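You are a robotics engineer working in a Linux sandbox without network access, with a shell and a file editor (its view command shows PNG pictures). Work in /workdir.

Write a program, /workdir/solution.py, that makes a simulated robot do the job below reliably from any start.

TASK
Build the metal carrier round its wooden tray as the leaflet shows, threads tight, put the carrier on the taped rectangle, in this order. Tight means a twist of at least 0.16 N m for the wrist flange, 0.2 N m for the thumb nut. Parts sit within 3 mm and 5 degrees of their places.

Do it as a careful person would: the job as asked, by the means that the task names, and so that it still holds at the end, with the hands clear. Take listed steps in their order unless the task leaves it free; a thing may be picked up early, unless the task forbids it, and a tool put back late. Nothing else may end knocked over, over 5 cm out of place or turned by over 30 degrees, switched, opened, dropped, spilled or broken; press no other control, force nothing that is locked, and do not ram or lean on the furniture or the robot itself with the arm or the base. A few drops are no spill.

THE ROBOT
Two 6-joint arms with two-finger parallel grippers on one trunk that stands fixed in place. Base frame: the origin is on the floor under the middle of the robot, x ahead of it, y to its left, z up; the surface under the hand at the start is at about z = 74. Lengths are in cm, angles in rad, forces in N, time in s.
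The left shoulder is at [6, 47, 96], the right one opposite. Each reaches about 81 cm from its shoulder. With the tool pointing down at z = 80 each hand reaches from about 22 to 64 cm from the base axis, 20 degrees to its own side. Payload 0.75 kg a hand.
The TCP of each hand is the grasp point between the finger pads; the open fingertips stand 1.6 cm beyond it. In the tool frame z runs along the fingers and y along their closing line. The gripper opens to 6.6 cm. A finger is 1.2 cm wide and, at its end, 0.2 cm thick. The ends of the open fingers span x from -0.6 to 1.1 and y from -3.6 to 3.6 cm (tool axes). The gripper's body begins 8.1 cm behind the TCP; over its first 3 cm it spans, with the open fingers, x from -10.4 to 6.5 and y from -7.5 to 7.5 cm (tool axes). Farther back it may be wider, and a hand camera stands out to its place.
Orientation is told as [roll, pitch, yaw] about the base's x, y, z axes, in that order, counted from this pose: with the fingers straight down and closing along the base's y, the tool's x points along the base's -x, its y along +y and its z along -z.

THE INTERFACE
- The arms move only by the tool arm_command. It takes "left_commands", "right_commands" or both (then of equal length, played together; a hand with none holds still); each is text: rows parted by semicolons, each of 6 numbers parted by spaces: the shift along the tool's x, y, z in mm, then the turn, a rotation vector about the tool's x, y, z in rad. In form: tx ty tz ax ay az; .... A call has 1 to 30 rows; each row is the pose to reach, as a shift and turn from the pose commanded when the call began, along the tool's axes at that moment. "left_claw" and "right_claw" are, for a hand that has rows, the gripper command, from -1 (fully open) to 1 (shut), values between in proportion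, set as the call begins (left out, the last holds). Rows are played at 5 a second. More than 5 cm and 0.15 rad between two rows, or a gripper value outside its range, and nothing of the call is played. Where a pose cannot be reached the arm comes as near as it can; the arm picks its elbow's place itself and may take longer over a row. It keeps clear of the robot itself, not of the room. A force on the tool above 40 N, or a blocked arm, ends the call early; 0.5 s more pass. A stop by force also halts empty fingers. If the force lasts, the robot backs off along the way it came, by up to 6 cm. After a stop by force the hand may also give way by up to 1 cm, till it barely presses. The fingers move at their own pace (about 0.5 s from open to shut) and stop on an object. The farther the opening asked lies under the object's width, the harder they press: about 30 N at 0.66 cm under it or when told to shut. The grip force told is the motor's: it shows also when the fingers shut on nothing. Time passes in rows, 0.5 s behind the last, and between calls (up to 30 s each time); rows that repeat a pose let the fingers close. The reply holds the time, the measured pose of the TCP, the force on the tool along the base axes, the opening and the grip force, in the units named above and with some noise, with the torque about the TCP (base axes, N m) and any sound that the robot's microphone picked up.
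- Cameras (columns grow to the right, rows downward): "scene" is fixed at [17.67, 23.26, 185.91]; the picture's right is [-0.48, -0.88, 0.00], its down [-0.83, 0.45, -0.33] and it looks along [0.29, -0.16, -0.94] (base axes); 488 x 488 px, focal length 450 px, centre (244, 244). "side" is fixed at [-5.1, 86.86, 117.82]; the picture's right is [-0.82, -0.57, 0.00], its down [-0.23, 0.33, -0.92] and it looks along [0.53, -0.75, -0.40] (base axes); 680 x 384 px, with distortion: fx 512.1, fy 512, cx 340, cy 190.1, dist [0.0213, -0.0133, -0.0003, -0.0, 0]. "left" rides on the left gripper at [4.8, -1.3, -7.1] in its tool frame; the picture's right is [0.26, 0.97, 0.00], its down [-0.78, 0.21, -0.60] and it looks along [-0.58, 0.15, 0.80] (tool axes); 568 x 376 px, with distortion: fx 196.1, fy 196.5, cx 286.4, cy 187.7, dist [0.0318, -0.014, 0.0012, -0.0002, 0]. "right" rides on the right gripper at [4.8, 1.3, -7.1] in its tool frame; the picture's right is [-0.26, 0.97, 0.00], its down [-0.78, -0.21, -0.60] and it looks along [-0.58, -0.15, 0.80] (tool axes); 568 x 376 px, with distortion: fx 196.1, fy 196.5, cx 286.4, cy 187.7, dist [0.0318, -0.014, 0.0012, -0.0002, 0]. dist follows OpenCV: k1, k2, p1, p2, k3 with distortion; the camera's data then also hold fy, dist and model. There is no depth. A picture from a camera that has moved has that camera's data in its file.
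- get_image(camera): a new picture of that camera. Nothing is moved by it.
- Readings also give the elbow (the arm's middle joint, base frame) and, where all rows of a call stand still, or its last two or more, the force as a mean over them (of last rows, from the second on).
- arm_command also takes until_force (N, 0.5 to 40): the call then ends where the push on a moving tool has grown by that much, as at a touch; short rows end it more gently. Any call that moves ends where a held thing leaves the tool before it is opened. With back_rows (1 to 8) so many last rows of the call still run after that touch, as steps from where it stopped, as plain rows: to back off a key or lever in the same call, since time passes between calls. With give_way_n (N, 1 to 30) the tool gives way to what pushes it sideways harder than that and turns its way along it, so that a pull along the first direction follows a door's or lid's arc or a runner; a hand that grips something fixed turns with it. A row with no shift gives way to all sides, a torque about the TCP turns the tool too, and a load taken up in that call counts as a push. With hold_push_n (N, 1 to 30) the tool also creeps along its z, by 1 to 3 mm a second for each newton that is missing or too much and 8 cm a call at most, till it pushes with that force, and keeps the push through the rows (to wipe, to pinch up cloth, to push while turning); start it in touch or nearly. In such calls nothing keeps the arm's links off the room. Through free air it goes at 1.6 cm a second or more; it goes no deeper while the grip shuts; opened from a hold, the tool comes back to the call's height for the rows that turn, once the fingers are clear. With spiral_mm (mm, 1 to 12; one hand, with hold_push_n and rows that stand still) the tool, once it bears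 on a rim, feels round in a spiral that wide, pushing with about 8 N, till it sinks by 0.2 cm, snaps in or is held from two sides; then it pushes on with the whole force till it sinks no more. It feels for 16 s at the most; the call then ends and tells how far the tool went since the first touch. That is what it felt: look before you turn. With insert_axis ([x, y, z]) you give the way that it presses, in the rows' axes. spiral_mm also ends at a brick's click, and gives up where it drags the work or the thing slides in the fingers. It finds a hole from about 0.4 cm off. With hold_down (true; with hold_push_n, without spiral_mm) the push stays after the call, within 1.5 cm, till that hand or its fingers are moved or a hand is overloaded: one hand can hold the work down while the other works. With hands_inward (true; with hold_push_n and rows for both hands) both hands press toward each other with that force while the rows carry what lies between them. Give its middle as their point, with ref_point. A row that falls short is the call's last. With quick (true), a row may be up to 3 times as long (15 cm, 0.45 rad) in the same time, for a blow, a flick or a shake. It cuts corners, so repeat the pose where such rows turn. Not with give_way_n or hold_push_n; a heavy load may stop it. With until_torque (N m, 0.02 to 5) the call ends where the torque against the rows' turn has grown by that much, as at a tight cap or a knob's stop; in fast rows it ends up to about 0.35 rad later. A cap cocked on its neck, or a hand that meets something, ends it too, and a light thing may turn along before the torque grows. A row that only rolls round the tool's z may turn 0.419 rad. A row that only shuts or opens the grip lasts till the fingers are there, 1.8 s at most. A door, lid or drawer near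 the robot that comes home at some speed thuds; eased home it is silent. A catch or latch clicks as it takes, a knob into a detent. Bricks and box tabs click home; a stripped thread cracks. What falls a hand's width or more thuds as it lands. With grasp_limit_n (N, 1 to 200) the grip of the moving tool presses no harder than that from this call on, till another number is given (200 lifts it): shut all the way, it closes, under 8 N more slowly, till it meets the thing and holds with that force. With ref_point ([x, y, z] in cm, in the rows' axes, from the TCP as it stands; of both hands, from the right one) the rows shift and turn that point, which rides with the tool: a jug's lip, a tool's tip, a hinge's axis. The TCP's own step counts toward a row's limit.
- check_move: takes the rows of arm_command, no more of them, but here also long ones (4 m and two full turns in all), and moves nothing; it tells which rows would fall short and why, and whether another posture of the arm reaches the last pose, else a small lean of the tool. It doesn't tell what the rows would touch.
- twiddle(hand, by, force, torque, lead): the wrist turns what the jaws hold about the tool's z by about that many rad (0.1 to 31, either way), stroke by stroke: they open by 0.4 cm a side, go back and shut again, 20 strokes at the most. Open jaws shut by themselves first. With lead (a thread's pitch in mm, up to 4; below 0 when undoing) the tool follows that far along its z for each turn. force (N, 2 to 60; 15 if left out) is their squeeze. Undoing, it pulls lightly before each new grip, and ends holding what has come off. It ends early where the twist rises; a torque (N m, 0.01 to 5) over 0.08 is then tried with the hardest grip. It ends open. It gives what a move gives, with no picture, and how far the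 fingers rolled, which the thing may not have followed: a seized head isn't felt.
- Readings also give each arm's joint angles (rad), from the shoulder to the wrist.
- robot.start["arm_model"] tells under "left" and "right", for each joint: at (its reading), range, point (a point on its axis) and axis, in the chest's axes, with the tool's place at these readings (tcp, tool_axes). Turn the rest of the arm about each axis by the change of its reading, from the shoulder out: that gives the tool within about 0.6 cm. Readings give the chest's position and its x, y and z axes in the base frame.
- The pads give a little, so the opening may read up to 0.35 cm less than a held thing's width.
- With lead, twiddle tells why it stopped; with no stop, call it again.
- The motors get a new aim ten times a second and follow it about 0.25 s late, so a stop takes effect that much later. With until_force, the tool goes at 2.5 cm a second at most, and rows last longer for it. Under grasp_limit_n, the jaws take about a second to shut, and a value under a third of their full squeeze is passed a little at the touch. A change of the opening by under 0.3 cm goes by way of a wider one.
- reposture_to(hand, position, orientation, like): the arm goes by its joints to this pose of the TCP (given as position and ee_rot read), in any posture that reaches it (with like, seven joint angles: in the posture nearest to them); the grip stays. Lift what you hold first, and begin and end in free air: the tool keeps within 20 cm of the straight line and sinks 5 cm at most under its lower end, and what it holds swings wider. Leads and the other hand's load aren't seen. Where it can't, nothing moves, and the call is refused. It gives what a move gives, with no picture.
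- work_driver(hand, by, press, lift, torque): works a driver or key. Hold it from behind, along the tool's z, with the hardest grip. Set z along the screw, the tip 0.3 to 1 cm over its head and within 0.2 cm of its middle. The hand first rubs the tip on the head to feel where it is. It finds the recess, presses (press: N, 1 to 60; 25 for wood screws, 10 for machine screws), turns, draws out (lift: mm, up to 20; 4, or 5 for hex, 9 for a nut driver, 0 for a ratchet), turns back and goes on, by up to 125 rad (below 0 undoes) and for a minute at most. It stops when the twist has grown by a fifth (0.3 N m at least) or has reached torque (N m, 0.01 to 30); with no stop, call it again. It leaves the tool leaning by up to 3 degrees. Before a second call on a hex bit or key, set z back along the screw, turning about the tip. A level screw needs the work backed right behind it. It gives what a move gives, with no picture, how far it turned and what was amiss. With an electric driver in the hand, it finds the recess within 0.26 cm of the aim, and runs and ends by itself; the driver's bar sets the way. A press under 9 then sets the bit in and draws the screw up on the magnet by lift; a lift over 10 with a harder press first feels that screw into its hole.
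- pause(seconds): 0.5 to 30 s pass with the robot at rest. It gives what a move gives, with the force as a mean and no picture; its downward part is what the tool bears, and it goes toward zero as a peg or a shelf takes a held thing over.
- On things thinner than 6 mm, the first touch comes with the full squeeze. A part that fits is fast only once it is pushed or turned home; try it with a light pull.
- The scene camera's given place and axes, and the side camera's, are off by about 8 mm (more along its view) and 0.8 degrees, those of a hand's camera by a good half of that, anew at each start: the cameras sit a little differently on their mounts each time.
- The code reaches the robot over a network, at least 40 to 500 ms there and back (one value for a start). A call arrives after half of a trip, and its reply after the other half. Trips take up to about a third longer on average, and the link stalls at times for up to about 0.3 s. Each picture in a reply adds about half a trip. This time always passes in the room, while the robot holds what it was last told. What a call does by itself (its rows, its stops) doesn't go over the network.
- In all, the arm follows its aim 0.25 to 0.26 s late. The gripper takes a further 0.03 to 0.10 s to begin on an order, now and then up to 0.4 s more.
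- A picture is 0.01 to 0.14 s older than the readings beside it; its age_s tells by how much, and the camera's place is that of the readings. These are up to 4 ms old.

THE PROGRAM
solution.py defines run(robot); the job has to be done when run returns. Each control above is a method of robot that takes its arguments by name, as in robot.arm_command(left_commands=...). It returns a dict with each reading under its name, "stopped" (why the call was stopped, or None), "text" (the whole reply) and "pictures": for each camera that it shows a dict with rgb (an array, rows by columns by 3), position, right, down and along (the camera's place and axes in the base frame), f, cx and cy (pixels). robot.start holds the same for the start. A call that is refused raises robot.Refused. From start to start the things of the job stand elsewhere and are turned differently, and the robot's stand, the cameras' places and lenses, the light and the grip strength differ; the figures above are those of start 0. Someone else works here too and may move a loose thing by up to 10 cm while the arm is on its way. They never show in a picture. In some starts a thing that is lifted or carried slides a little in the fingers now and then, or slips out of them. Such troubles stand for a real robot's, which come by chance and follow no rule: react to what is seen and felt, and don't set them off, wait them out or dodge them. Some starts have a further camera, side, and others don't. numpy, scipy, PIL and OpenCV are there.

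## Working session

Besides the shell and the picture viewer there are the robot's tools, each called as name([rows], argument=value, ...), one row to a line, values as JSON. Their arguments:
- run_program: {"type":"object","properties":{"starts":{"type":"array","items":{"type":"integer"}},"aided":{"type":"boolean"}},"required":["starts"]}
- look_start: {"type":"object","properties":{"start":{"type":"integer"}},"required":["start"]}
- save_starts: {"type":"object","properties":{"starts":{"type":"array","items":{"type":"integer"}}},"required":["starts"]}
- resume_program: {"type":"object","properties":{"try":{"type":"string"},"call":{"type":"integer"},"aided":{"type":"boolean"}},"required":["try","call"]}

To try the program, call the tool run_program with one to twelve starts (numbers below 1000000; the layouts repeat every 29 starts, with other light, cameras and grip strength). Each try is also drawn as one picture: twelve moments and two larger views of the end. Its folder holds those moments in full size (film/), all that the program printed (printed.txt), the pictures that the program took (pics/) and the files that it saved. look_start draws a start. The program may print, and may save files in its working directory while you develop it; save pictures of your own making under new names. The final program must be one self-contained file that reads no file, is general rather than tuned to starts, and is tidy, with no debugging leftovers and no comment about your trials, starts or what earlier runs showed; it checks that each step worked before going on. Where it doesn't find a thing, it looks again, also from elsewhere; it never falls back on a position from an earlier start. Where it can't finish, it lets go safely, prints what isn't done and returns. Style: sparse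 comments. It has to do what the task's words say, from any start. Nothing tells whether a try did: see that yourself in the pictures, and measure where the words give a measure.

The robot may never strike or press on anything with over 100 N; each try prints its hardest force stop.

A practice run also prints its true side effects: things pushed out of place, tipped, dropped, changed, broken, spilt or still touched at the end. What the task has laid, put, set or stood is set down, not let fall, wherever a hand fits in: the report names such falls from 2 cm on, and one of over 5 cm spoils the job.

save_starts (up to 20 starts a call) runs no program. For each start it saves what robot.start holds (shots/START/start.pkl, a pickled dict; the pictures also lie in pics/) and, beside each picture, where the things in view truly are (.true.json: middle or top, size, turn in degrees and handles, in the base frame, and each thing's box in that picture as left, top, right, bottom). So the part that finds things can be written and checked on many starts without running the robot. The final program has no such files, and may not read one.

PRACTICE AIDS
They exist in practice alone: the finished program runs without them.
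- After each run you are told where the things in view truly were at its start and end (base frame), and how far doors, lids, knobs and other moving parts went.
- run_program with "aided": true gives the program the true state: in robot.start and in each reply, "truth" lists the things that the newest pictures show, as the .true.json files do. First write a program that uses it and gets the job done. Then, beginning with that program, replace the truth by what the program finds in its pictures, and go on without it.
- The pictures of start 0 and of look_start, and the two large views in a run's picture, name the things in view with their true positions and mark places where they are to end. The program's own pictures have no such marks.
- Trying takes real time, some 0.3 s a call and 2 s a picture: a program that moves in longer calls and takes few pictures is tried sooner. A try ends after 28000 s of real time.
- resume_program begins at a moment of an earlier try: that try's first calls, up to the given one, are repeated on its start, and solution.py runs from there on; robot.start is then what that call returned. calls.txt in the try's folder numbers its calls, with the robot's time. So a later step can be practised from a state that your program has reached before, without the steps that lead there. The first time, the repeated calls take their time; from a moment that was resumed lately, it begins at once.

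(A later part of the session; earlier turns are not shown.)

```bash
cd /workdir && cat src/e_world.py src/f_arm.py
```

```text
# ---------------------------------------------------------------- things and cameras

class Mark:
    """Where a thing stands on the table, for as long as nothing moves it."""
    LOOSE = spread(3, 3, 0.01, 0.001, 0.001, 0.3)

    def __init__(self, pose, shift=0.3, turn=0.03):
        self.first = self.pose = flat(*pose.p[:2], pose.yaw)
        self.cov = spread(shift, shift, 0.01, 0.001, 0.001, turn)


class Thing:
    """A part. It stands on the table at its mark, or rides on its base (a hand or another thing) at rel.

    Home is where it ought to ride, and play the covariance of rel about that.
    """

    def __init__(self, name, shape, period):
        self.name, self.shape, self.period = name, shape, period
        self.base = self.rel = self.home = self.mark = self.play = self.last = self.origin = None
        self.radius = norm(np.abs(shape.boxes).sum(1), axis=1).max() if len(shape.boxes) else 0.0

    @property
    def stack(self):
        """The things that it rides on, from the bottom up, and itself."""
        return (self.base.stack if isinstance(self.base, Thing) else []) + [self]

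    @property
    def known(self):
        return bool(self.stack[0].mark or self.stack[0].base)

    @property
    def pose(self):
        return self.mark.pose if self.base is None else self.base.pose @ self.rel

    def put(self, pose):
        if self.base is None:
            self.mark.pose = pose
        else:
            self.rel = self.base.pose.inv @ pose

    def stand(self, pose, shift=0.3, turn=0.03):
        self.base, self.mark = None, Mark(pose, shift, turn)

    def ride(self, base, rel, play):
        self.base, self.rel, self.home, self.play, self.mark = base, rel, rel, play, None

    def lose(self):
        self.last = self.pose.p
        self.base = self.mark = None

    def on(self, other):
        return other in self.stack or self.stack[0].base is other


class Eye:
    """The scene camera, with what is known of its errors: x[6:] nudges it."""
    DOUBT = vec(*[1e-3] * 6, 1.0, 1.0, 1.8, 0.012, 0.012, 0.012)

    def __init__(self, name, mount):
        self.name, self.mount, self.x, self.cov = name, mount, np.zeros(12), spread(*self.DOUBT)

    def angles_of(self, view):
        return np.zeros(6)

    def camera(self, q):
        """The camera's pose, and how each error nudges it."""
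        return self.mount.nudged(self.x[6:]), np.c_[np.zeros((6, 6)), np.eye(6)]


class Sighting:
    """What one picture says of a mark, or of the fingers where there is none."""

    def __init__(self, view, mark, fit):
        self.eye, self.q, self.mark = view.eye, view.q, mark
        self.rel, self.weight = fit.verdict()

    def terms(self):
        """The miss, and its slopes by the eye's errors and by the mark's pose."""
        cam, J = self.eye.camera(self.q)
        if self.mark is None:
            pose, J[:, :6] = chain(self.eye.name, self.q + self.eye.x[:6])[0], 0
        else:
            pose = self.mark.pose
        into = both(cam.R.T)
        return (cam.inv @ pose).minus(self.rel), -into @ lever(pose.p - cam.p) @ J, into


def adjust(eyes, sightings, rounds=2):
    """Finds the errors of arms and cameras, and the marks, that agree best with all sightings."""
    marks = list({id(s.mark): s.mark for s in sightings if s.mark}.values())
    ends = np.cumsum([0] + [12] * len(eyes) + [6] * len(marks))
    slot = {id(o): np.arange(a, b) for o, a, b in zip(eyes + marks, ends, ends[1:])}
    prior = 1 / np.concatenate([e.DOUBT ** 2 for e in eyes] + [np.diag(Mark.LOOSE)] * len(marks))
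    for again in range(rounds):
        H = np.diag(prior)
        b = -prior * np.concatenate([e.x for e in eyes] + [m.pose.minus(m.first) for m in marks])
        for s in sightings:
            miss, J, by_mark = s.terms()
            at = slot[id(s.eye)]
            if s.mark:
                J, at = np.c_[J, by_mark], np.r_[at, slot[id(s.mark)]]
            s.miss = miss @ s.weight @ miss
            W = s.weight / (1 + s.miss / 15) if again or hasattr(s, "used") else s.weight
            H[np.ix_(at, at)] += J.T @ W @ J
            b[at] -= J.T @ W @ miss
            s.used = True
        cov = np.linalg.inv(H)
        step = cov @ b
        for o in eyes + marks:
            at = slot[id(o)]
            o.cov = cov[np.ix_(at, at)]
            if o in eyes:
                o.x = o.x + step[at]
            else:
                o.pose = o.pose.nudged(step[at])


def reconcile(things, views, fits):
    """Puts things where their plays and the (view, thing, fit) triples agree best, in the frame of the last view."""
    slot = {o: slice(6 * i, 6 * i + 6) for i, o in enumerate(things + views)}
    terms = []

    def term(miss, weight, *parts):
        J = np.zeros((6, 6 * len(slot)))
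        for o, part in parts:
            J[:, slot[o]] = part
        terms.append((J, miss, weight))

    for view in views:
        term(np.zeros(6), spread(*[2.5] * 3, *[100] * 3) * (1e6 if view is views[-1] else 1), (view, np.eye(6)))
    for t in things:
        if t.base is None:
            term(np.zeros(6), spread(6, 6, 12, 300, 300, 120), (t, np.eye(6)))
        else:
            base = [(t.base, -lever(t.pose.p - t.base.pose.p))] * (t.base in things)
            term(t.pose.minus(t.base.pose @ t.home), np.linalg.inv(turned(t.play, t.base.pose.R)), (t, np.eye(6)), *base)
    for view, t, fit in fits:
        cam, (rel, weight) = view.eye.camera(view.q)[0], fit.verdict()
        term(t.pose.minus(cam @ rel), turned(weight, cam.R), (t, np.eye(6)), (view, -lever(t.pose.p - cam.p)))
    step = -np.linalg.solve(sum(J.T @ W @ J for J, _, W in terms), sum(J.T @ W @ miss for J, miss, W in terms))
    for t, pose in [(t, t.pose.nudged(step[slot[t]])) for t in things]:
        t.put(pose)
        if isinstance(t.base, Arm):
            t.home = t.rel


# ---------------------------------------------------------------- the arms

LOW = vec(-1.7, -1.2, 0.55, -1.6, 0.14, -2.93)
HIGH = vec(1.9, 1.15, 2.7, 1.6, 1.95, 2.93)
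OPEN = 6.6


class Arm(Eye):
    """An arm with its hand camera; x[:6] are the errors of its joint readings."""
    DOUBT = vec(0.012, 0.012, 0.015, 0.05, 0.05, 0.08, 0.4, 0.45, 0.45, 0.006, 0.006, 0.006)

    def __init__(self, robot, name):
        self.robot, self.name = robot, name
        self.read(robot.start)
        self.stick, self.unsure = np.zeros(6), spread(*[0] * 6, 0.0005, 0.002, *[0.001] * 4)
        self.guess_aim(chain(name, self.q + self.lead(self.q, 0))[0], 0.15)
        picture = robot.start["pictures"].get(name) or robot.get_image(camera=name)["pictures"][name]
        super().__init__(name, self.told.inv @ View(picture).told)

    def read(self, reply):
        roll, pitch, yaw = reply[self.name + "_ee_rot"]
        self.told = Pose(reply[self.name + "_position"], Rz(yaw) @ Ry(pitch) @ Rx(roll) @ DOWN)
        self.q, self.width = joints(self.name, self.told), reply[self.name + "_gripper_width"]
        self.reply = reply

    def angles_of(self, view):
        self.q = joints(self.name, view.told @ self.mount.inv)
        return self.q

    def camera(self, q):
        tool, axes, points = chain(self.name, q + self.x[:6])
        cam = tool @ self.mount.nudged(self.x[6:])
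        return cam, np.c_[np.c_[np.cross(axes, cam.p - points), axes].T, both(tool.R)]

    @property
    def angles(self):
        return self.q + self.x[:6]

    @property
    def pose(self):
        return chain(self.name, self.angles)[0]

    def strain(self, T):
        """How awkward these tool poses are for the arm; infinite where it cannot take them."""
        q = joints(self.name, T) - self.x[:6]
        reach = stretch(self.name, T)
        reach = np.maximum(reach, np.sqrt(UPPER ** 2 + FORE ** 2 + 2 * UPPER * FORE * np.cos(q[..., 2] - CRANK)))
        cost = (np.maximum(reach - 52, 0) / 4) ** 2 + 2 * np.maximum(reach - 57, 0) ** 2 + 0.5 * q[..., 3] ** 2
        cost += (np.maximum(0.6 - q[..., 4], 0) / 0.35) ** 2 + (np.maximum(np.abs(q[..., 5]) - 2.4, 0) / 0.6) ** 2
        return np.where(np.all((q > LOW) & (q < HIGH), -1) & (reach < 59.3), cost, np.inf)

    def lead(self, q, way):
        """By how much the aims must lead the joints, against weight and friction, to move them that way."""
        tool, _, points = chain(self.name, q)
        out = Rz(SIGN[self.name] * q[..., 0])[..., :1]
        levers = (np.stack([points[..., 2, :], points[..., 3, :], tool.p], -2) - SHOULDER[self.name]) @ out
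        loads = levers[..., 0] @ np.array([(0, 0.016, -0.04, 0, 0, 0), (0, 0.016, 0.052, 0, -0.1, 0),
                                           (0, 0.009, -0.012, 0, 0.1, 0)])
        sag = vec(0, 0.6, -3, 0, 0, 0) - vec(0, 16, 2.6, 0, 1.6, 0) * loads
        stick = vec(2.4, 8.7, 4.5, 3, 4, 2.8) + vec(0, 7, 2.3, 0, 0, 0) * loads
        return (sag + way * stick) / 1000 + way * self.stick

    def guess_aim(self, aim, doubt):
        """The readings do not tell the pose last commanded, so it is estimated along with the friction."""
        self.aim = aim
        self.unsure[:6], self.unsure[:, :6] = 0, 0
        self.unsure[:6, :6] = spread(*[doubt] * 3, *[doubt / 40] * 3)

    def learn(self):
        """Takes in where the joints that moved last have stopped, with nothing in the tool's way."""
        q, way = joints(self.name, self.aim), self.way
        tool, axes, points = chain(self.name, q)
        back = np.linalg.inv(np.c_[np.cross(axes, tool.p - points), axes].T)
        H, moved = np.c_[-back, np.diag(way)], way != 0
        S = (H @ self.unsure @ H.T + back @ spread(*[0.07] * 3, *[0.0025] * 3) @ back.T + 2e-6 * np.eye(6))[moved][:, moved]
        miss = (q - self.lead(self.q, way) - self.q)[moved]
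        surprise = miss @ np.linalg.solve(S, miss)
        if surprise > 30:
            self.unsure[:6, :6] += spread(*[0.05] * 3, *[0.001] * 3)
        gain = self.unsure @ H[moved].T @ np.linalg.inv(S) / max(1, surprise / 30)
        step = gain @ miss
        self.aim, self.stick = self.aim.nudged(step[:6]), self.stick + step[6:]
        self.unsure = self.unsure - gain @ H[moved] @ self.unsure + spread(*[0.005] * 3, *[1e-4] * 3, *[1e-5] * 6)

    def play(self, aims, opening=None, **options):
        """Sends aims, as the motors read them; tells whether all of them were played."""
        if opening is not None:
            options[self.name + "_claw"] = float(np.clip(1 - 2 * opening / OPEN, -1, 1))
        for i in range(0, len(aims.p), 30):
            rel, end = self.aim.inv @ aims[i:i + 30], aims[i:i + 30][-1]
            rows = ";".join(" ".join(f"{v:.5f}" for v in row) for row in np.c_[10 * rel.p, log(rel.R)])
            self.read(self.robot.arm_command(**{self.name + "_commands": rows}, **options))
            if "now the measured" in self.reply["text"]:
                self.guess_aim(self.told, 0.1)
                return False
            if self.reply["stopped"] or "out of reach" in self.reply["text"]:
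                self.guess_aim(self.told, 0.5)
                return False
            carry = np.eye(12)
            carry[:6, :6] = lever(end.p - self.aim.p)
            self.aim, self.unsure = end, carry @ self.unsure @ carry.T
        return True

    def follow(self, legs, step=3.2, free=True, **options):
        """Goes along runs of joint angles; free says that the tool meets nothing on the way."""
        rows, last = [], joints(self.name, self.aim)
        for leg in legs:
            way = np.diff(leg, axis=0)
            way = np.sign(way) * (np.abs(way) * len(way) > 0.0008)
            q = leg[1:] - self.x[:6]
            aims = np.r_[[last], q + self.lead(q, way)]
            aims[:, 2] = np.maximum(aims[:, 2], 0.5)
            T = chain(self.name, aims)[0]
            d = T[1:].minus(T[:-1])
            pace = np.max([norm(d[:, :3], axis=1) / step, norm(d[:, 3:], axis=1) / min(0.135, 0.07 * step),
                           np.abs(np.diff(aims[:, :3], axis=0)).max(1) / min(0.1, 0.035 * step)], 0)
            s = np.r_[0, np.cumsum(pace + 1e-9)]
            n = int(s[-1]) + 1
            marks = np.linspace(0, s[-1], n + 1)[1:]
            if n > 2:
                marks = np.interp(np.r_[np.arange(0.5, n), n], np.arange(n + 1), np.r_[0, marks])
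            rows += [[np.interp(m, s, column) for column in aims.T] for m in marks]
            last = aims[-1]
        before = self.angles
        done = self.play(chain(self.name, np.array(rows + rows[-1:]))[0], **options)
        far = np.abs(leg[-1] - leg[-8:][0]) > 0.004
        self.way = way[-1] * far * done * ((self.angles - before) * way[-1] > 0.003 if len(legs) == 1 else 1)
        if free:
            self.learn()
        return done

    def straight(self, goal, start=None):
        start = start or self.pose
        d = goal.minus(start)
        count = 2 + int(norm(d[:3]) / 0.4 + norm(d[3:]) / 0.03)
        return joints(self.name, start.nudged(np.linspace(0, 1, count)[:, None] * d))

    def line(self, goal, step=1.5, **options):
        if stretch(self.name, goal) > 60:
            raise Trouble(f"the {self.name} arm does not reach far enough")
        return self.follow([self.straight(goal)], step, **options)

    def rise(self, height, step=0.8):
        """Goes straight up, and inward as far as the arm's length demands."""
        goal = self.pose.shifted(height * EZ)
        while stretch(self.name, goal) > 59.5:
            goal = goal.shifted(0.1 * unit((SHOULDER[self.name] - goal.p) * (1, 1, 0)))
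        return self.line(goal, step, free=False)

    def settle(self, goal, points=(TIP,), within=0.07, height=0.15, tries=5):
        """Corrects the pose till the given points of the tool are where the goal has them."""
        target = joints(self.name, goal)
        for i in range(tries + 1):
            miss = self.pose(points) - goal(points)
            if norm(miss[:, :2], axis=1).max() < within and np.abs(miss[:, 2]).max() < height:
                return True
            if i < tries:
                error = target - self.angles
                self.follow([np.array([self.angles, self.angles + error * (np.abs(error) > 0.0009)])], 1.5)
        return False

    def rest(self, rows=2, opening=None, **options):
        """Lets each joint rest in the middle of its friction."""
        aim = chain(self.name, self.q + self.lead(self.q, 0))[0]
        d = aim.minus(self.aim)
        n = 1 + int(norm(d[:3]) / 3 + norm(d[3:]) / 0.1)
        return self.play(self.aim.nudged(np.minimum(np.arange(1, n + rows) / n, 1)[:, None] * d), opening, **options)

    def jaws(self, opening, rows=3, **options):
        return self.rest(rows, opening, **options)

    def twiddle(self, **options):
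        self.read(self.robot.twiddle(hand=self.name, **options))
        self.guess_aim(self.told, 0.5)
        return self.reply["text"]
```

```bash
cd /workdir && cat src/g_plan.py src/h_bench.py
```

```text
# ---------------------------------------------------------------- keeping clear

def box_gaps(boxes, centres, radii):
    """The least gap between balls (last two axes) and boxes given as (rotations, middles, half sizes)."""
    R, middle, half = boxes
    flat_centres = centres.reshape(-1, 3)
    lo, hi = flat_centres.min(0) - 7, flat_centres.max(0) + 7
    extent = (np.abs(R) @ half[..., None])[..., 0]
    near = np.all((middle + extent > lo) & (middle - extent < hi), 1)
    if not near.any():
        return np.full(centres.shape[:-2], 9.0)
    R, middle, half = (a[near].astype(np.float32) for a in boxes)
    local = flat_centres.astype(np.float32) @ R.transpose(1, 2, 0).reshape(3, -1)
    d = np.abs(local.reshape(-1, 3, len(R)) - np.einsum("bi,bij->jb", middle, R)) - half.T
    gap = np.sqrt(np.square(np.maximum(d, 0)).sum(1)) + np.minimum(d.max(1), 0)
    return (gap.min(1).reshape(centres.shape[:-1]) - radii).min(-1)


def boxes_of(placed):
    """The boxes of (shape, pose) pairs."""
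    placed = [(s.boxes, T) for s, T in placed if len(s.boxes)]
    return (np.concatenate([np.zeros((0, 3, 3))] + [np.tile(T.R, (len(b), 1, 1)) for b, T in placed]),
            np.concatenate([np.zeros((0, 3))] + [T(b[:, 0]) for b, T in placed]),
            np.concatenate([np.zeros((0, 3))] + [b[:, 1] for b, T in placed]))


def arm_balls(hand, q, width, load=()):
    """Centres and radii of the balls that cover forearm, hand and load at these joint angles."""
    balls = np.vstack([hand_balls(hand, round(width, 1)), *load])
    tool, _, points = chain(hand, q)
    elbow, wrist = points[..., 2:3, :], points[..., 3:4, :]
    fore = wrist + vec(0.15, 0.35, 0.55, 0.8)[:, None] * (elbow - wrist)
    return np.concatenate([tool(balls[:, :3]), fore], -2), np.r_[balls[:, 3], [3.6] * 4]


def stand_shape():
    S = Shape()
    S.bulk((-30, 17.5), (-65, 65), (40, 84))
    for s in SIDES:
        S.bulk((-4, 15), (s * 37, s * 57), (84, 100))
    return S


def route(hand, start, goal, room, margin):
    """Joint angles to go by from start to goal; room(q) gives the gap to everything."""
    weights = vec(50, 50, 35, 14, 18, 9)
    ends = np.array([start, goal])
    tools = chain(hand, ends)[0][:, None]
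    shafts = joints(hand, tools.shifted(np.arange(0, 15, 1.5)[:, None] * EZ))
    gaps = room(shafts.reshape(-1, 6)).reshape(2, -1)
    open_up = np.minimum.accumulate(gaps, 1) > np.minimum(gaps[:, :1], margin) - 0.2
    shafts, tight = shafts[open_up], gaps[open_up] - 0.2

    def clear(q):
        away = norm((q[:, None] - shafts) * weights, axis=2)
        return room(q) >= np.minimum((tight + slope * away).min(1), margin * min(1, 0.6 + 5 * slope))

    def run(a, b):
        return np.linspace(a, b, 3 + int(norm((b - a) * weights) / 1.6))

    steps = np.r_[grid([0], [0], (2, 5, 9, 13, 17, 21, 26)), grid((-9, 0, 9), (-9, 0, 9), (1.5, 10, 20))]
    ladder = Pose(tools.p + steps @ Rz(tools.yaw[:, 0]).swapaxes(1, 2), tools.R)
    ladder = joints(hand, ladder[stretch(hand, ladder) < 58.5])
    ladder = ladder[np.all((ladder > LOW) & (ladder < HIGH), 1)]
    for count, wide, slope in ((0, 0, 0.15), (20, 0.6, 0.15), (50, 1.0, 0.08), (150, 1.4, 0.03)):
        nodes = start + np.clip(rng.uniform(-0.35, 1.35, (count, 1)), 0, 1) * (goal - start)
        d = wide * rng.normal(size=(count, 6)) * (0.15, 0.3, 0.2, 0.1, 0.08, 0.3) * rng.uniform(0.2, 1.3, (count, 1))
        d[:, 1] = -np.abs(d[:, 1])
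        d[:, 4] -= (d[:, 1] + d[:, 2]) * np.cos(nodes[:, 3])
        nodes = np.r_[ladder, np.clip(nodes + d, np.minimum(LOW + 0.1, ends.min(0)), np.maximum(HIGH - 0.1, ends.max(0)))]
        nodes = np.r_[ends, nodes[clear(nodes)]] if count else ends
        cost, good = norm((nodes[:, None] - nodes) * weights, axis=2) + 5, set()
        for _ in range(2 + 5 * count):
            before = dijkstra(cost, indices=1, return_predecessors=True)[1]
            if before[0] < 0:
                break
            path = [0]
            while path[-1] != 1:
                path.append(before[path[-1]])
            for a, b in zip(path, path[1:]):
                if (a, b) not in good and not clear(run(nodes[a], nodes[b])).all():
                    near = np.exp(-np.square(norm((nodes[[a, b], None] - nodes) * weights, axis=2) / 10))
                    cost += 6 * (np.outer(*near) + np.outer(*near[::-1])) * (cost > 0)
                    cost[a, b] = cost[b, a] = 0
                    break
                good.add((a, b))
            else:
                return [run(nodes[a], nodes[b]) for a, b in zip(path, path[1:])]
    return None


# ---------------------------------------------------------------- finding things

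IN_GROOVE = spread(0.12, 0.1, 0.03, 0.001, 0.008, 0.018)


class Bench:
    """The things on the table, and what the cameras tell of them."""

    def __init__(self, robot):
        self.robot, self.sightings, self.mistakes = robot, [], []
        self.left, self.right = self.arms = [Arm(robot, name) for name in SHOULDER]
        self.scene = Eye("scene", View(robot.start["pictures"]["scene"]).told)
        self.things, self.stand, self.table = [], stand_shape(), np.zeros((0, 2))
        self.parked = set()

        def make(name, shape, period, count=1):
            made = [Thing(name, shape, period) for _ in range(count)]
            self.things += made
            return made if count > 1 else made[0]

        self.leaflet = make("leaflet", leaflet_shape(), 2 * PI)
        self.tape = make("rectangle", tape_shape(), PI)
        self.carrier = make("carrier", carrier_shape(), 2 * PI)
        self.tray = make("tray", tray_shape(), PI)
        self.pad = make("pad", pad_shape(), PI)
        self.rack = make("rack", rack_shape(), PI)
        self.head = make("head", head_shape(), PI)
        self.flange = make("flange", flange_shape(), 0)
        self.nuts = make("nut", nut_shape(), 0, 2)
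        self.couplers = make("coupler", coupler_shape(), 0, 2)
        self.cartridges = make("cartridge", cartridge_shape(), 2 * PI, 5)
        self.plates = make("plate", plate_shape(), PI, 2)
        for i, cartridge in enumerate(self.cartridges):
            cartridge.ride(self.pad, Pose((0, PITCH * (i - 2), 1.37)), IN_GROOVE)
        for side, plate in zip(SIDES, self.plates):
            plate.ride(self.rack, Pose((2.5 * side, 0, 1)), spread(0.05, 0.25, 0.03, 0.003, 0.02, 0.01))

    def placed(self, *but):
        return [t for t in self.things if t.known and not any(t.on(b) for b in but)]

    @contextlib.contextmanager
    def supposing(self, *built):
        """Takes (thing, seat) pairs as built in; this and all that is done to the things is undone afterwards."""
        saved = [(t, dict(vars(t))) for t in self.things]
        for thing, seat in built:
            thing.ride(seat.base, seat.rel, seat.play)
        try:
            yield
        finally:
            for thing, state in saved:
                vars(thing).update(state)

    def picture(self, eye):
        view = View(self.robot.get_image(camera=eye.name)["pictures"][eye.name])
        view.eye, view.q = eye, eye.angles_of(view)
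        return view

    def screens(self, view, cam, pose, radius, *but):
        """What may hide a thing of that size and pose, in the camera's frame."""
        out, back, to = [], cam.inv, pose.p - cam.p
        for arm in self.arms:
            if arm is view.eye or arm not in self.parked:
                out.append(((finger_shape if arm is view.eye else hand_shape)(round(arm.width, 1)), back @ arm.pose, 0.12))
        for t in self.placed():
            d = t.pose.p - cam.p
            gap = norm(d - np.clip(d @ to / (to @ to), 0, 1) * to)
            if t not in but and len(t.shape.solids) and gap < radius + t.radius:
                out.append((t.shape, back @ t.pose, 0.06))
        return out

    def fit(self, view, thing, pose, cov, whole=False):
        """Fits a thing near a pose with that covariance; whole takes in what rides on it."""
        cam, J = view.eye.camera(view.q)
        riders = [t for t in self.things if t.base is thing]
        shape = thing.shape
        if whole and riders:
            shape = Shape().add(shape, Pose())
            shape.spots = thing.shape.spots
            for t in riders:
                shape.add(t.shape, t.rel)
        J = lever(pose.p - cam.p) @ J
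        if thing.base is view.eye:
            J[:, :6] = 0
        doubt = 2 * J @ view.eye.cov @ J.T + spread(0.03, 0.03, 0.05, 0.002, 0.002, 0.002)
        others = self.screens(view, cam, pose, thing.radius, thing, *riders)
        others += [(t.shape, cam.inv @ pose @ t.rel, 0.06) for t in riders if not whole]
        fit = Fit(view, shape, cam.inv @ pose, turned(cov + doubt, cam.R.T), others)
        fit.pose, fit.doubt = cam @ fit.rel, doubt
        return fit

    def record(self, view, mark, fit):
        self.sightings.append(Sighting(view, mark, fit))
        recent = [s for s in self.sightings[:-90] if s.mark is None or any(t.mark is s.mark for t in self.things)]
        self.sightings = recent + self.sightings[-90:]
        adjust([*self.arms, self.scene], self.sightings)

    def candidates(self, view, thing, around=None):
        """Fits at the places whose colours suit the thing best."""
        cam = view.eye.camera(view.q)[0]
        step = 0.5 if thing.period == 0 else 1.3
        xy = grid(np.arange(16, 100, step), np.arange(-85, 80, step))
        if around is not None:
            xy = xy[norm(xy - around[:2], axis=1) < 14]
        at = np.c_[xy, np.full(len(xy), TABLE + 0.5)]
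        at = at[view.inside(view.project(cam.inv(at)), -20 * (thing.period > 0)) & (cam.inv(at)[:, 2] > 5)]
        taken = boxes_of((t.shape, t.pose) for t in self.placed(thing))
        at = at[box_gaps(taken, at[:, None], 0) > 0.4] if len(at) else at
        if not len(at):
            return []
        maps = view.soften("colours", max(1, round(0.5 * step * view.f[0] / np.median(norm(at - cam.p, axis=1)))))
        yaws = np.arange(0, max(thing.period, 0.1) - 0.01, PI / 18)
        scores = np.array([tint(view, thing.shape.spots, cam.inv @ flat(*at.T[:2], yaw), maps) for yaw in yaws]).ravel()
        tried = np.c_[np.tile(at[:, :2], (len(yaws), 1)), np.repeat(yaws, len(at))]
        best = np.argsort(-scores)[:3000]
        best = best[peaks(tried[best] * (1, 1, 8), scores[best], 3.0, 5)]
        cov = spread(0.8 * step, 0.8 * step, 0.01, 0.001, 0.001, 0.08 if thing.period else 0.001)
        return [self.fit(view, thing, flat(*tried[i]), cov, True) for i in best if scores[i] > 0.55]

    def hunt(self, view, thing, around=None, ease=0.0):
        """Looks for a thing all over a picture, or round a point."""
        need = (1.75 if thing.period == 0 else 1.45) - ease
        fits = [f for f in self.candidates(view, thing, around) if f.part > 0.35 and f.share + f.tint > need
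                and f.share > 0.65 - ease and all(norm(f.pose.p - p) > 2.5 for t, p in self.mistakes if t is thing)]
        if fits:
            fit = max(fits, key=lambda f: f.score)
            thing.stand(fit.pose)
            self.record(view, thing.mark, fit)
        return bool(fits)

    def spot(self, view, thing, wide=(1, 5), least=0.15):
        """Fits a thing that should be about where it was, and moves it there; None where it does not show."""
        if thing.base is None:
            known = thing.mark.cov
            loose = spread(0.25, 0.25, 0.004, 0.0004, 0.0004, 0.02 if thing.period else 0.0002)
        else:
            known, loose = np.zeros((6, 6)), turned(thing.play, thing.base.pose.R)
        for k in wide:
            fit = self.fit(view, thing, thing.pose, known + k * k * loose)
            if fit.part < (least if k == wide[0] else max(least, 0.12)):
                return None
            if fit.share > 0.55 and fit.share + 0.4 * fit.tint > 0.85 and fit.off < 5:
                break
        else:
            return None
        if thing.base is None:
            d = fit.pose.minus(thing.pose) * (1, 1, 0, 0, 0, thing.period > 0)
            if d @ np.linalg.solve(known + fit.doubt + spread(0.07, 0.07, 1, 1, 1, 0.006), d) > 25:
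                thing.stand(fit.pose)
            self.record(view, thing.mark, fit)
            reconcile([thing], [view], [(view, thing, fit)])
        else:
            thing.put(fit.pose)
        return fit

    def measure(self, views, *things):
        """Measures things anew, along with what they ride on."""
        stack = list(dict.fromkeys(t for thing in things for t in thing.stack))
        fits = [(view, t, self.spot(view, t, (1.5, 4) if t.base else (1, 5), 0.04)) for view in views for t in stack]
        fits = [triple for triple in fits if triple[2]]
        reconcile(stack, views, fits)
        for thing in things:
            if all(t is not thing for _, t, _ in fits):
                raise Unseen(thing)

    def spot_fingers(self, view):
        arm = view.eye
        cam, J = arm.camera(view.q)
        J = both(cam.R.T) @ lever(arm.pose.p - cam.p) @ J[:, 6:]
        cov = J @ arm.cov[6:, 6:] @ J.T + spread(0.03, 0.03, 0.03, 0.001, 0.001, 0.001)
        fit = Fit(view, finger_shape(round(arm.width, 2)), cam.inv @ arm.pose, cov)
        if fit.share > 0.45:
            self.record(view, None, fit)

    def other(self, arm):
        return next(a for a in self.arms if a is not arm)

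    def room(self, arm, *but, width=None):
        """A function of joint angles: the gap between the arm and everything but these things.

        With a width it is for an empty hand opened so far, and the other arm is taken to be out of the way.
        """
        boxes = boxes_of([(self.stand, Pose())] + [(t.shape, t.pose) for t in self.placed(arm, *but)])
        balls = []
        if width is None:
            width = arm.width
            balls = [np.c_[(arm.pose.inv @ t.pose)(t.shape.balls()[:, :3]), t.shape.balls()[:, 3]]
                     for t in self.placed() if t.on(arm)]
            centres, radii = arm_balls(self.other(arm).name, self.other(arm).angles, OPEN)
            big = radii > 1.2
            cubes = np.tile(I3, (big.sum(), 1, 1)), centres[big], radii[big, None] + 2 * np.ones(3)
            boxes = [np.concatenate(pair) for pair in zip(boxes, cubes)]

        def gaps(q):
            out = [np.zeros(0)]
            for i in range(0, len(q), 24):
                centres, radii = arm_balls(arm.name, q[i:i + 24], width, balls)
                out.append(np.minimum(box_gaps(boxes, centres, radii), (centres[..., 2] - radii).min(-1) - TABLE))
            return np.concatenate(out)
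        return gaps

    def margin(self, arm):
        J = arm.camera(arm.q)[1][:3]
        return 1.5 + min(3.5, 2 * np.sqrt(np.trace(J @ arm.cov @ J.T)))

    def go(self, arm, goal, step=3.2):
        """Takes the tool to a pose by a free way."""
        self.parked.discard(arm)
        for _ in range(3):
            legs = route(arm.name, arm.angles, joints(arm.name, goal), self.room(arm), self.margin(arm))
            if legs is None:
                raise Trouble(f"the {arm.name} arm has no free way")
            if arm.follow(legs, step):
                return
            self.check_hold(arm)
            step = 0.5 * step
        raise Trouble(f"the {arm.name} arm is held up")

    def travel(self, arm, goal):
        if self.other(arm) not in self.parked and not self.holding(self.other(arm)):
            self.park(self.other(arm))
        self.go(arm, goal, 2.4 if self.holding(arm) else 3.2)

    def holding(self, arm):
        return next((t for t in self.things if t.base is arm), None)

    def check_hold(self, arm):
        thing = self.holding(arm)
        if thing and arm.width < 0.6 * arm.grip.width:
            thing.lose()
            raise Trouble(f"the {thing.name} has slipped out")

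    def best(self, arm, poses, cost, gap):
        """Index of the cheapest of the tool poses that the arm can take with that gap to everything, or None."""
        cost = cost + arm.strain(poses)
        order = np.argsort(cost)[:np.isfinite(cost).sum()]
        room = self.room(arm)
        for i in range(0, len(order), 24):
            some = order[i:i + 24]
            free = some[room(joints(arm.name, poses[some])) > gap]
            if len(free):
                return free[0]
        return None

    def way(self, arm, poses):
        return norm((joints(arm.name, poses) - arm.angles) * (1.5, 1.5, 1, 0.6, 0.6, 0.5), axis=-1)

    def vantages(self, arm, point, near, far, count=1500, slant=0.3):
        """Tool poses from which the hand's camera has a point in plain view."""
        lean = rng.normal(size=(count, 3)) * (slant, slant, 0) * rng.uniform(0, 1.3, (count, 1))
        R = exp(lean) @ Rz(rng.uniform(-PI, PI, count)) @ DOWN
        sight = unit(np.c_[rng.uniform(-0.25, 0.25, count), rng.uniform(-0.55, -0.2, count), np.ones(count)])
        held = arm.mount(sight * rng.uniform(near, far, (count, 1)))
        return Pose(point - (R @ held[..., None])[..., 0], R)

    def park(self, arm, turn=0):
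        """Folds the arm to where it hides little of the table from the scene camera."""
        az, radius, z = grid(-SIGN[arm.name] * np.linspace(-0.7, 0.9, 9), (21, 26), (97, 104)).T
        poses = Pose(np.c_[6 + radius * np.cos(az), SHOULDER[arm.name][1] + radius * np.sin(az), z], Rz(az) @ DOWN)
        q = joints(arm.name, poses)
        centres = np.concatenate([arm_balls(arm.name, q, OPEN)[0][:, -15:], chain(arm.name, q)[2][:, 2:4]], 1)
        eye = self.scene.mount.p
        shade = eye + (centres - eye) * (eye[2] - TABLE) / np.maximum(eye[2] - centres[..., 2:], 1)
        cost = (ramp(shade[..., 0], 14, 26) * ramp(shade[..., 0], 95, 80) * ramp(np.abs(shade[..., 1]), 68, 52)).sum(1)
        cost = cost + 3 * ramp(np.abs(poses.p[:, 1]), 47, 33) + turn * rng.uniform(0, 30, len(q))
        i = self.best(arm, poses, cost + 0.3 * self.way(arm, poses), 3.0)
        if i is not None and self.way(arm, poses[i]) > 0.1:
            self.go(arm, poses[i])
        self.parked.add(arm)

    def outline(self, view):
        """Adds what the picture shows of the table's top."""
        xy = grid(np.arange(16, 100, 0.5), np.arange(-90, 90, 0.5))
        uv = view.project(view.eye.camera(view.q)[0].inv(np.c_[xy, np.full(len(xy), TABLE)]))
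        green = (view.pick(view.colours, GROUND, uv, 0) > 0.8).astype(np.uint8).reshape(-1, 360)
        green = cv2.morphologyEx(green, cv2.MORPH_OPEN, np.ones((7, 7), np.uint8))
        pts = np.r_[self.table, xy[green.ravel() > 0]]
        if len(pts) > 50:
            self.table = pts[ConvexHull(pts).vertices]

    def inland(self, xy):
        """How far points lie within the table's edge."""
        sides = ConvexHull(self.table).equations
        return -(xy[..., :2] @ sides[:, :2].T + sides[:, 2]).max(-1)

    def missing(self):
        return [t for t in self.things if t.base is None and t.mark is None]

    def survey(self):
        """Finds all that is missing in the scene picture, with the arms out of the way."""
        for turn in range(3):
            if self.missing():
                for arm in self.arms:
                    self.park(arm, turn)
                view = self.picture(self.scene)
                for ease in (0.0, 0.1 * turn + 0.1):
                    for thing in self.missing():
                        self.hunt(view, thing, ease=ease)
                self.outline(view)

    def calibrate(self, arm, views=7):
        """Looks at the large things from many sides, to learn the errors of the arm's readings."""
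        large = [t for t in (self.carrier, self.tray, self.head, self.rack) if t.mark]
        good = 0
        for i in range(2 * views):
            far = norm([(t.pose.p - SHOULDER[arm.name])[:2] for t in large], axis=1)
            target = large[np.argmin(far + rng.uniform(0, 25, len(large)) * (i > 0) - 20 * (np.arange(len(large)) == 0))]
            poses = self.vantages(arm, target.pose.p + EZ, 24, 38, 600)
            poses = poses[np.isfinite(arm.strain(poses))]
            news = [np.linalg.slogdet(np.eye(6) + np.diag([400] * 3 + [2e5] * 3) @ J @ arm.cov @ J.T)[1]
                    for J in (arm.camera(q)[1] for q in joints(arm.name, poses))]
            k = self.best(arm, poses, 1.5 * self.way(arm, poses) - 2 * np.array(news), self.margin(arm) + 1)
            if k is None:
                continue
            self.travel(arm, poses[k])
            view = self.picture(arm)
            if good < 3:
                self.spot_fingers(view)
            if self.spot(view, target, least=0.3):
                good += 1
                for thing in (self.tape, self.flange, *large, *self.nuts):
                    if thing is not target and thing.mark and norm(thing.pose.p - arm.pose.p) < 32:
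                        self.spot(view, thing, (1,), 0.4)
            if good == views:
                return
        raise Trouble(f"the {arm.name} camera does not make out the parts")

    def approach(self, point, near, far, arms, slant=0.3, rate=lambda sights: 4 * (1 - sights[:, 2])):
        """Brings the camera of one of the arms to where it sees a point well; rate judges the lines of sight."""
        for more, arm in itertools.product((0, 10), arms):
            poses = self.vantages(arm, point, near + more, far + more, int(5000 * slant), slant)
            eyes = poses(arm.mount.p)
            cost = self.way(arm, poses) + rate(unit(eyes - point))
            screens = [(t.shape, t.pose) for t in self.placed() if t.radius > 5 and 2 < norm((t.pose.p - point)[:2]) < 30]
            for shape, pose in screens + [(hand_shape(OPEN), self.other(arm).pose)] * bool(self.holding(self.other(arm))):
                cost += 6 * shape.hides(pose.inv(point + 3 * EZ), pose.inv(eyes), 0.3)
            k = self.best(arm, poses, cost, self.margin(arm) + 0.5)
            if k is not None:
                self.travel(arm, poses[k])
                return arm
        return None

    def look(self, point, near=16, far=26):
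        """A picture of a point from the hand that gets there more easily, or None."""
        arms = sorted(self.arms, key=lambda a: norm(point - SHOULDER[a.name]) + 10 * (a in self.parked))
        arm = self.approach(point, near, far, [a for a in arms if not self.holding(a)])
        return arm and self.picture(arm)

    def confirm(self, thing):
        """Tells whether a close look shows a thing where it is thought to be."""
        for _ in range(2):
            view = self.look(thing.pose.p + EZ, 14 + thing.radius, 22 + thing.radius)
            if view and self.spot(view, thing, least=0.25):
                return True
        return False

    def search(self, thing):
        """Views that may show a thing: round its last place, from the scene camera, then all over the table."""
        for _ in range(2 * (thing.last is not None)):
            yield self.look(np.r_[thing.last[:2] + rng.normal(size=2), TABLE], 24, 34)
        for turn in range(2):
            for arm in self.arms:
                self.park(arm, turn)
            yield self.picture(self.scene)
        for x, y in grid((46, 28, 64), (0, 26, 52, -26, -52)):
            yield self.look(vec(x, y, TABLE), 28, 38)

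    def find(self, thing):
        for ease in (0.0, 0.15):
            for view in filter(None, self.search(thing)):
                if self.hunt(view, thing, ease=ease):
                    if self.confirm(thing):
                        return
                    self.mistakes.append((thing, thing.pose.p))
                    thing.mark = None
        raise Trouble(f"the {thing.name} is nowhere to be seen")
```

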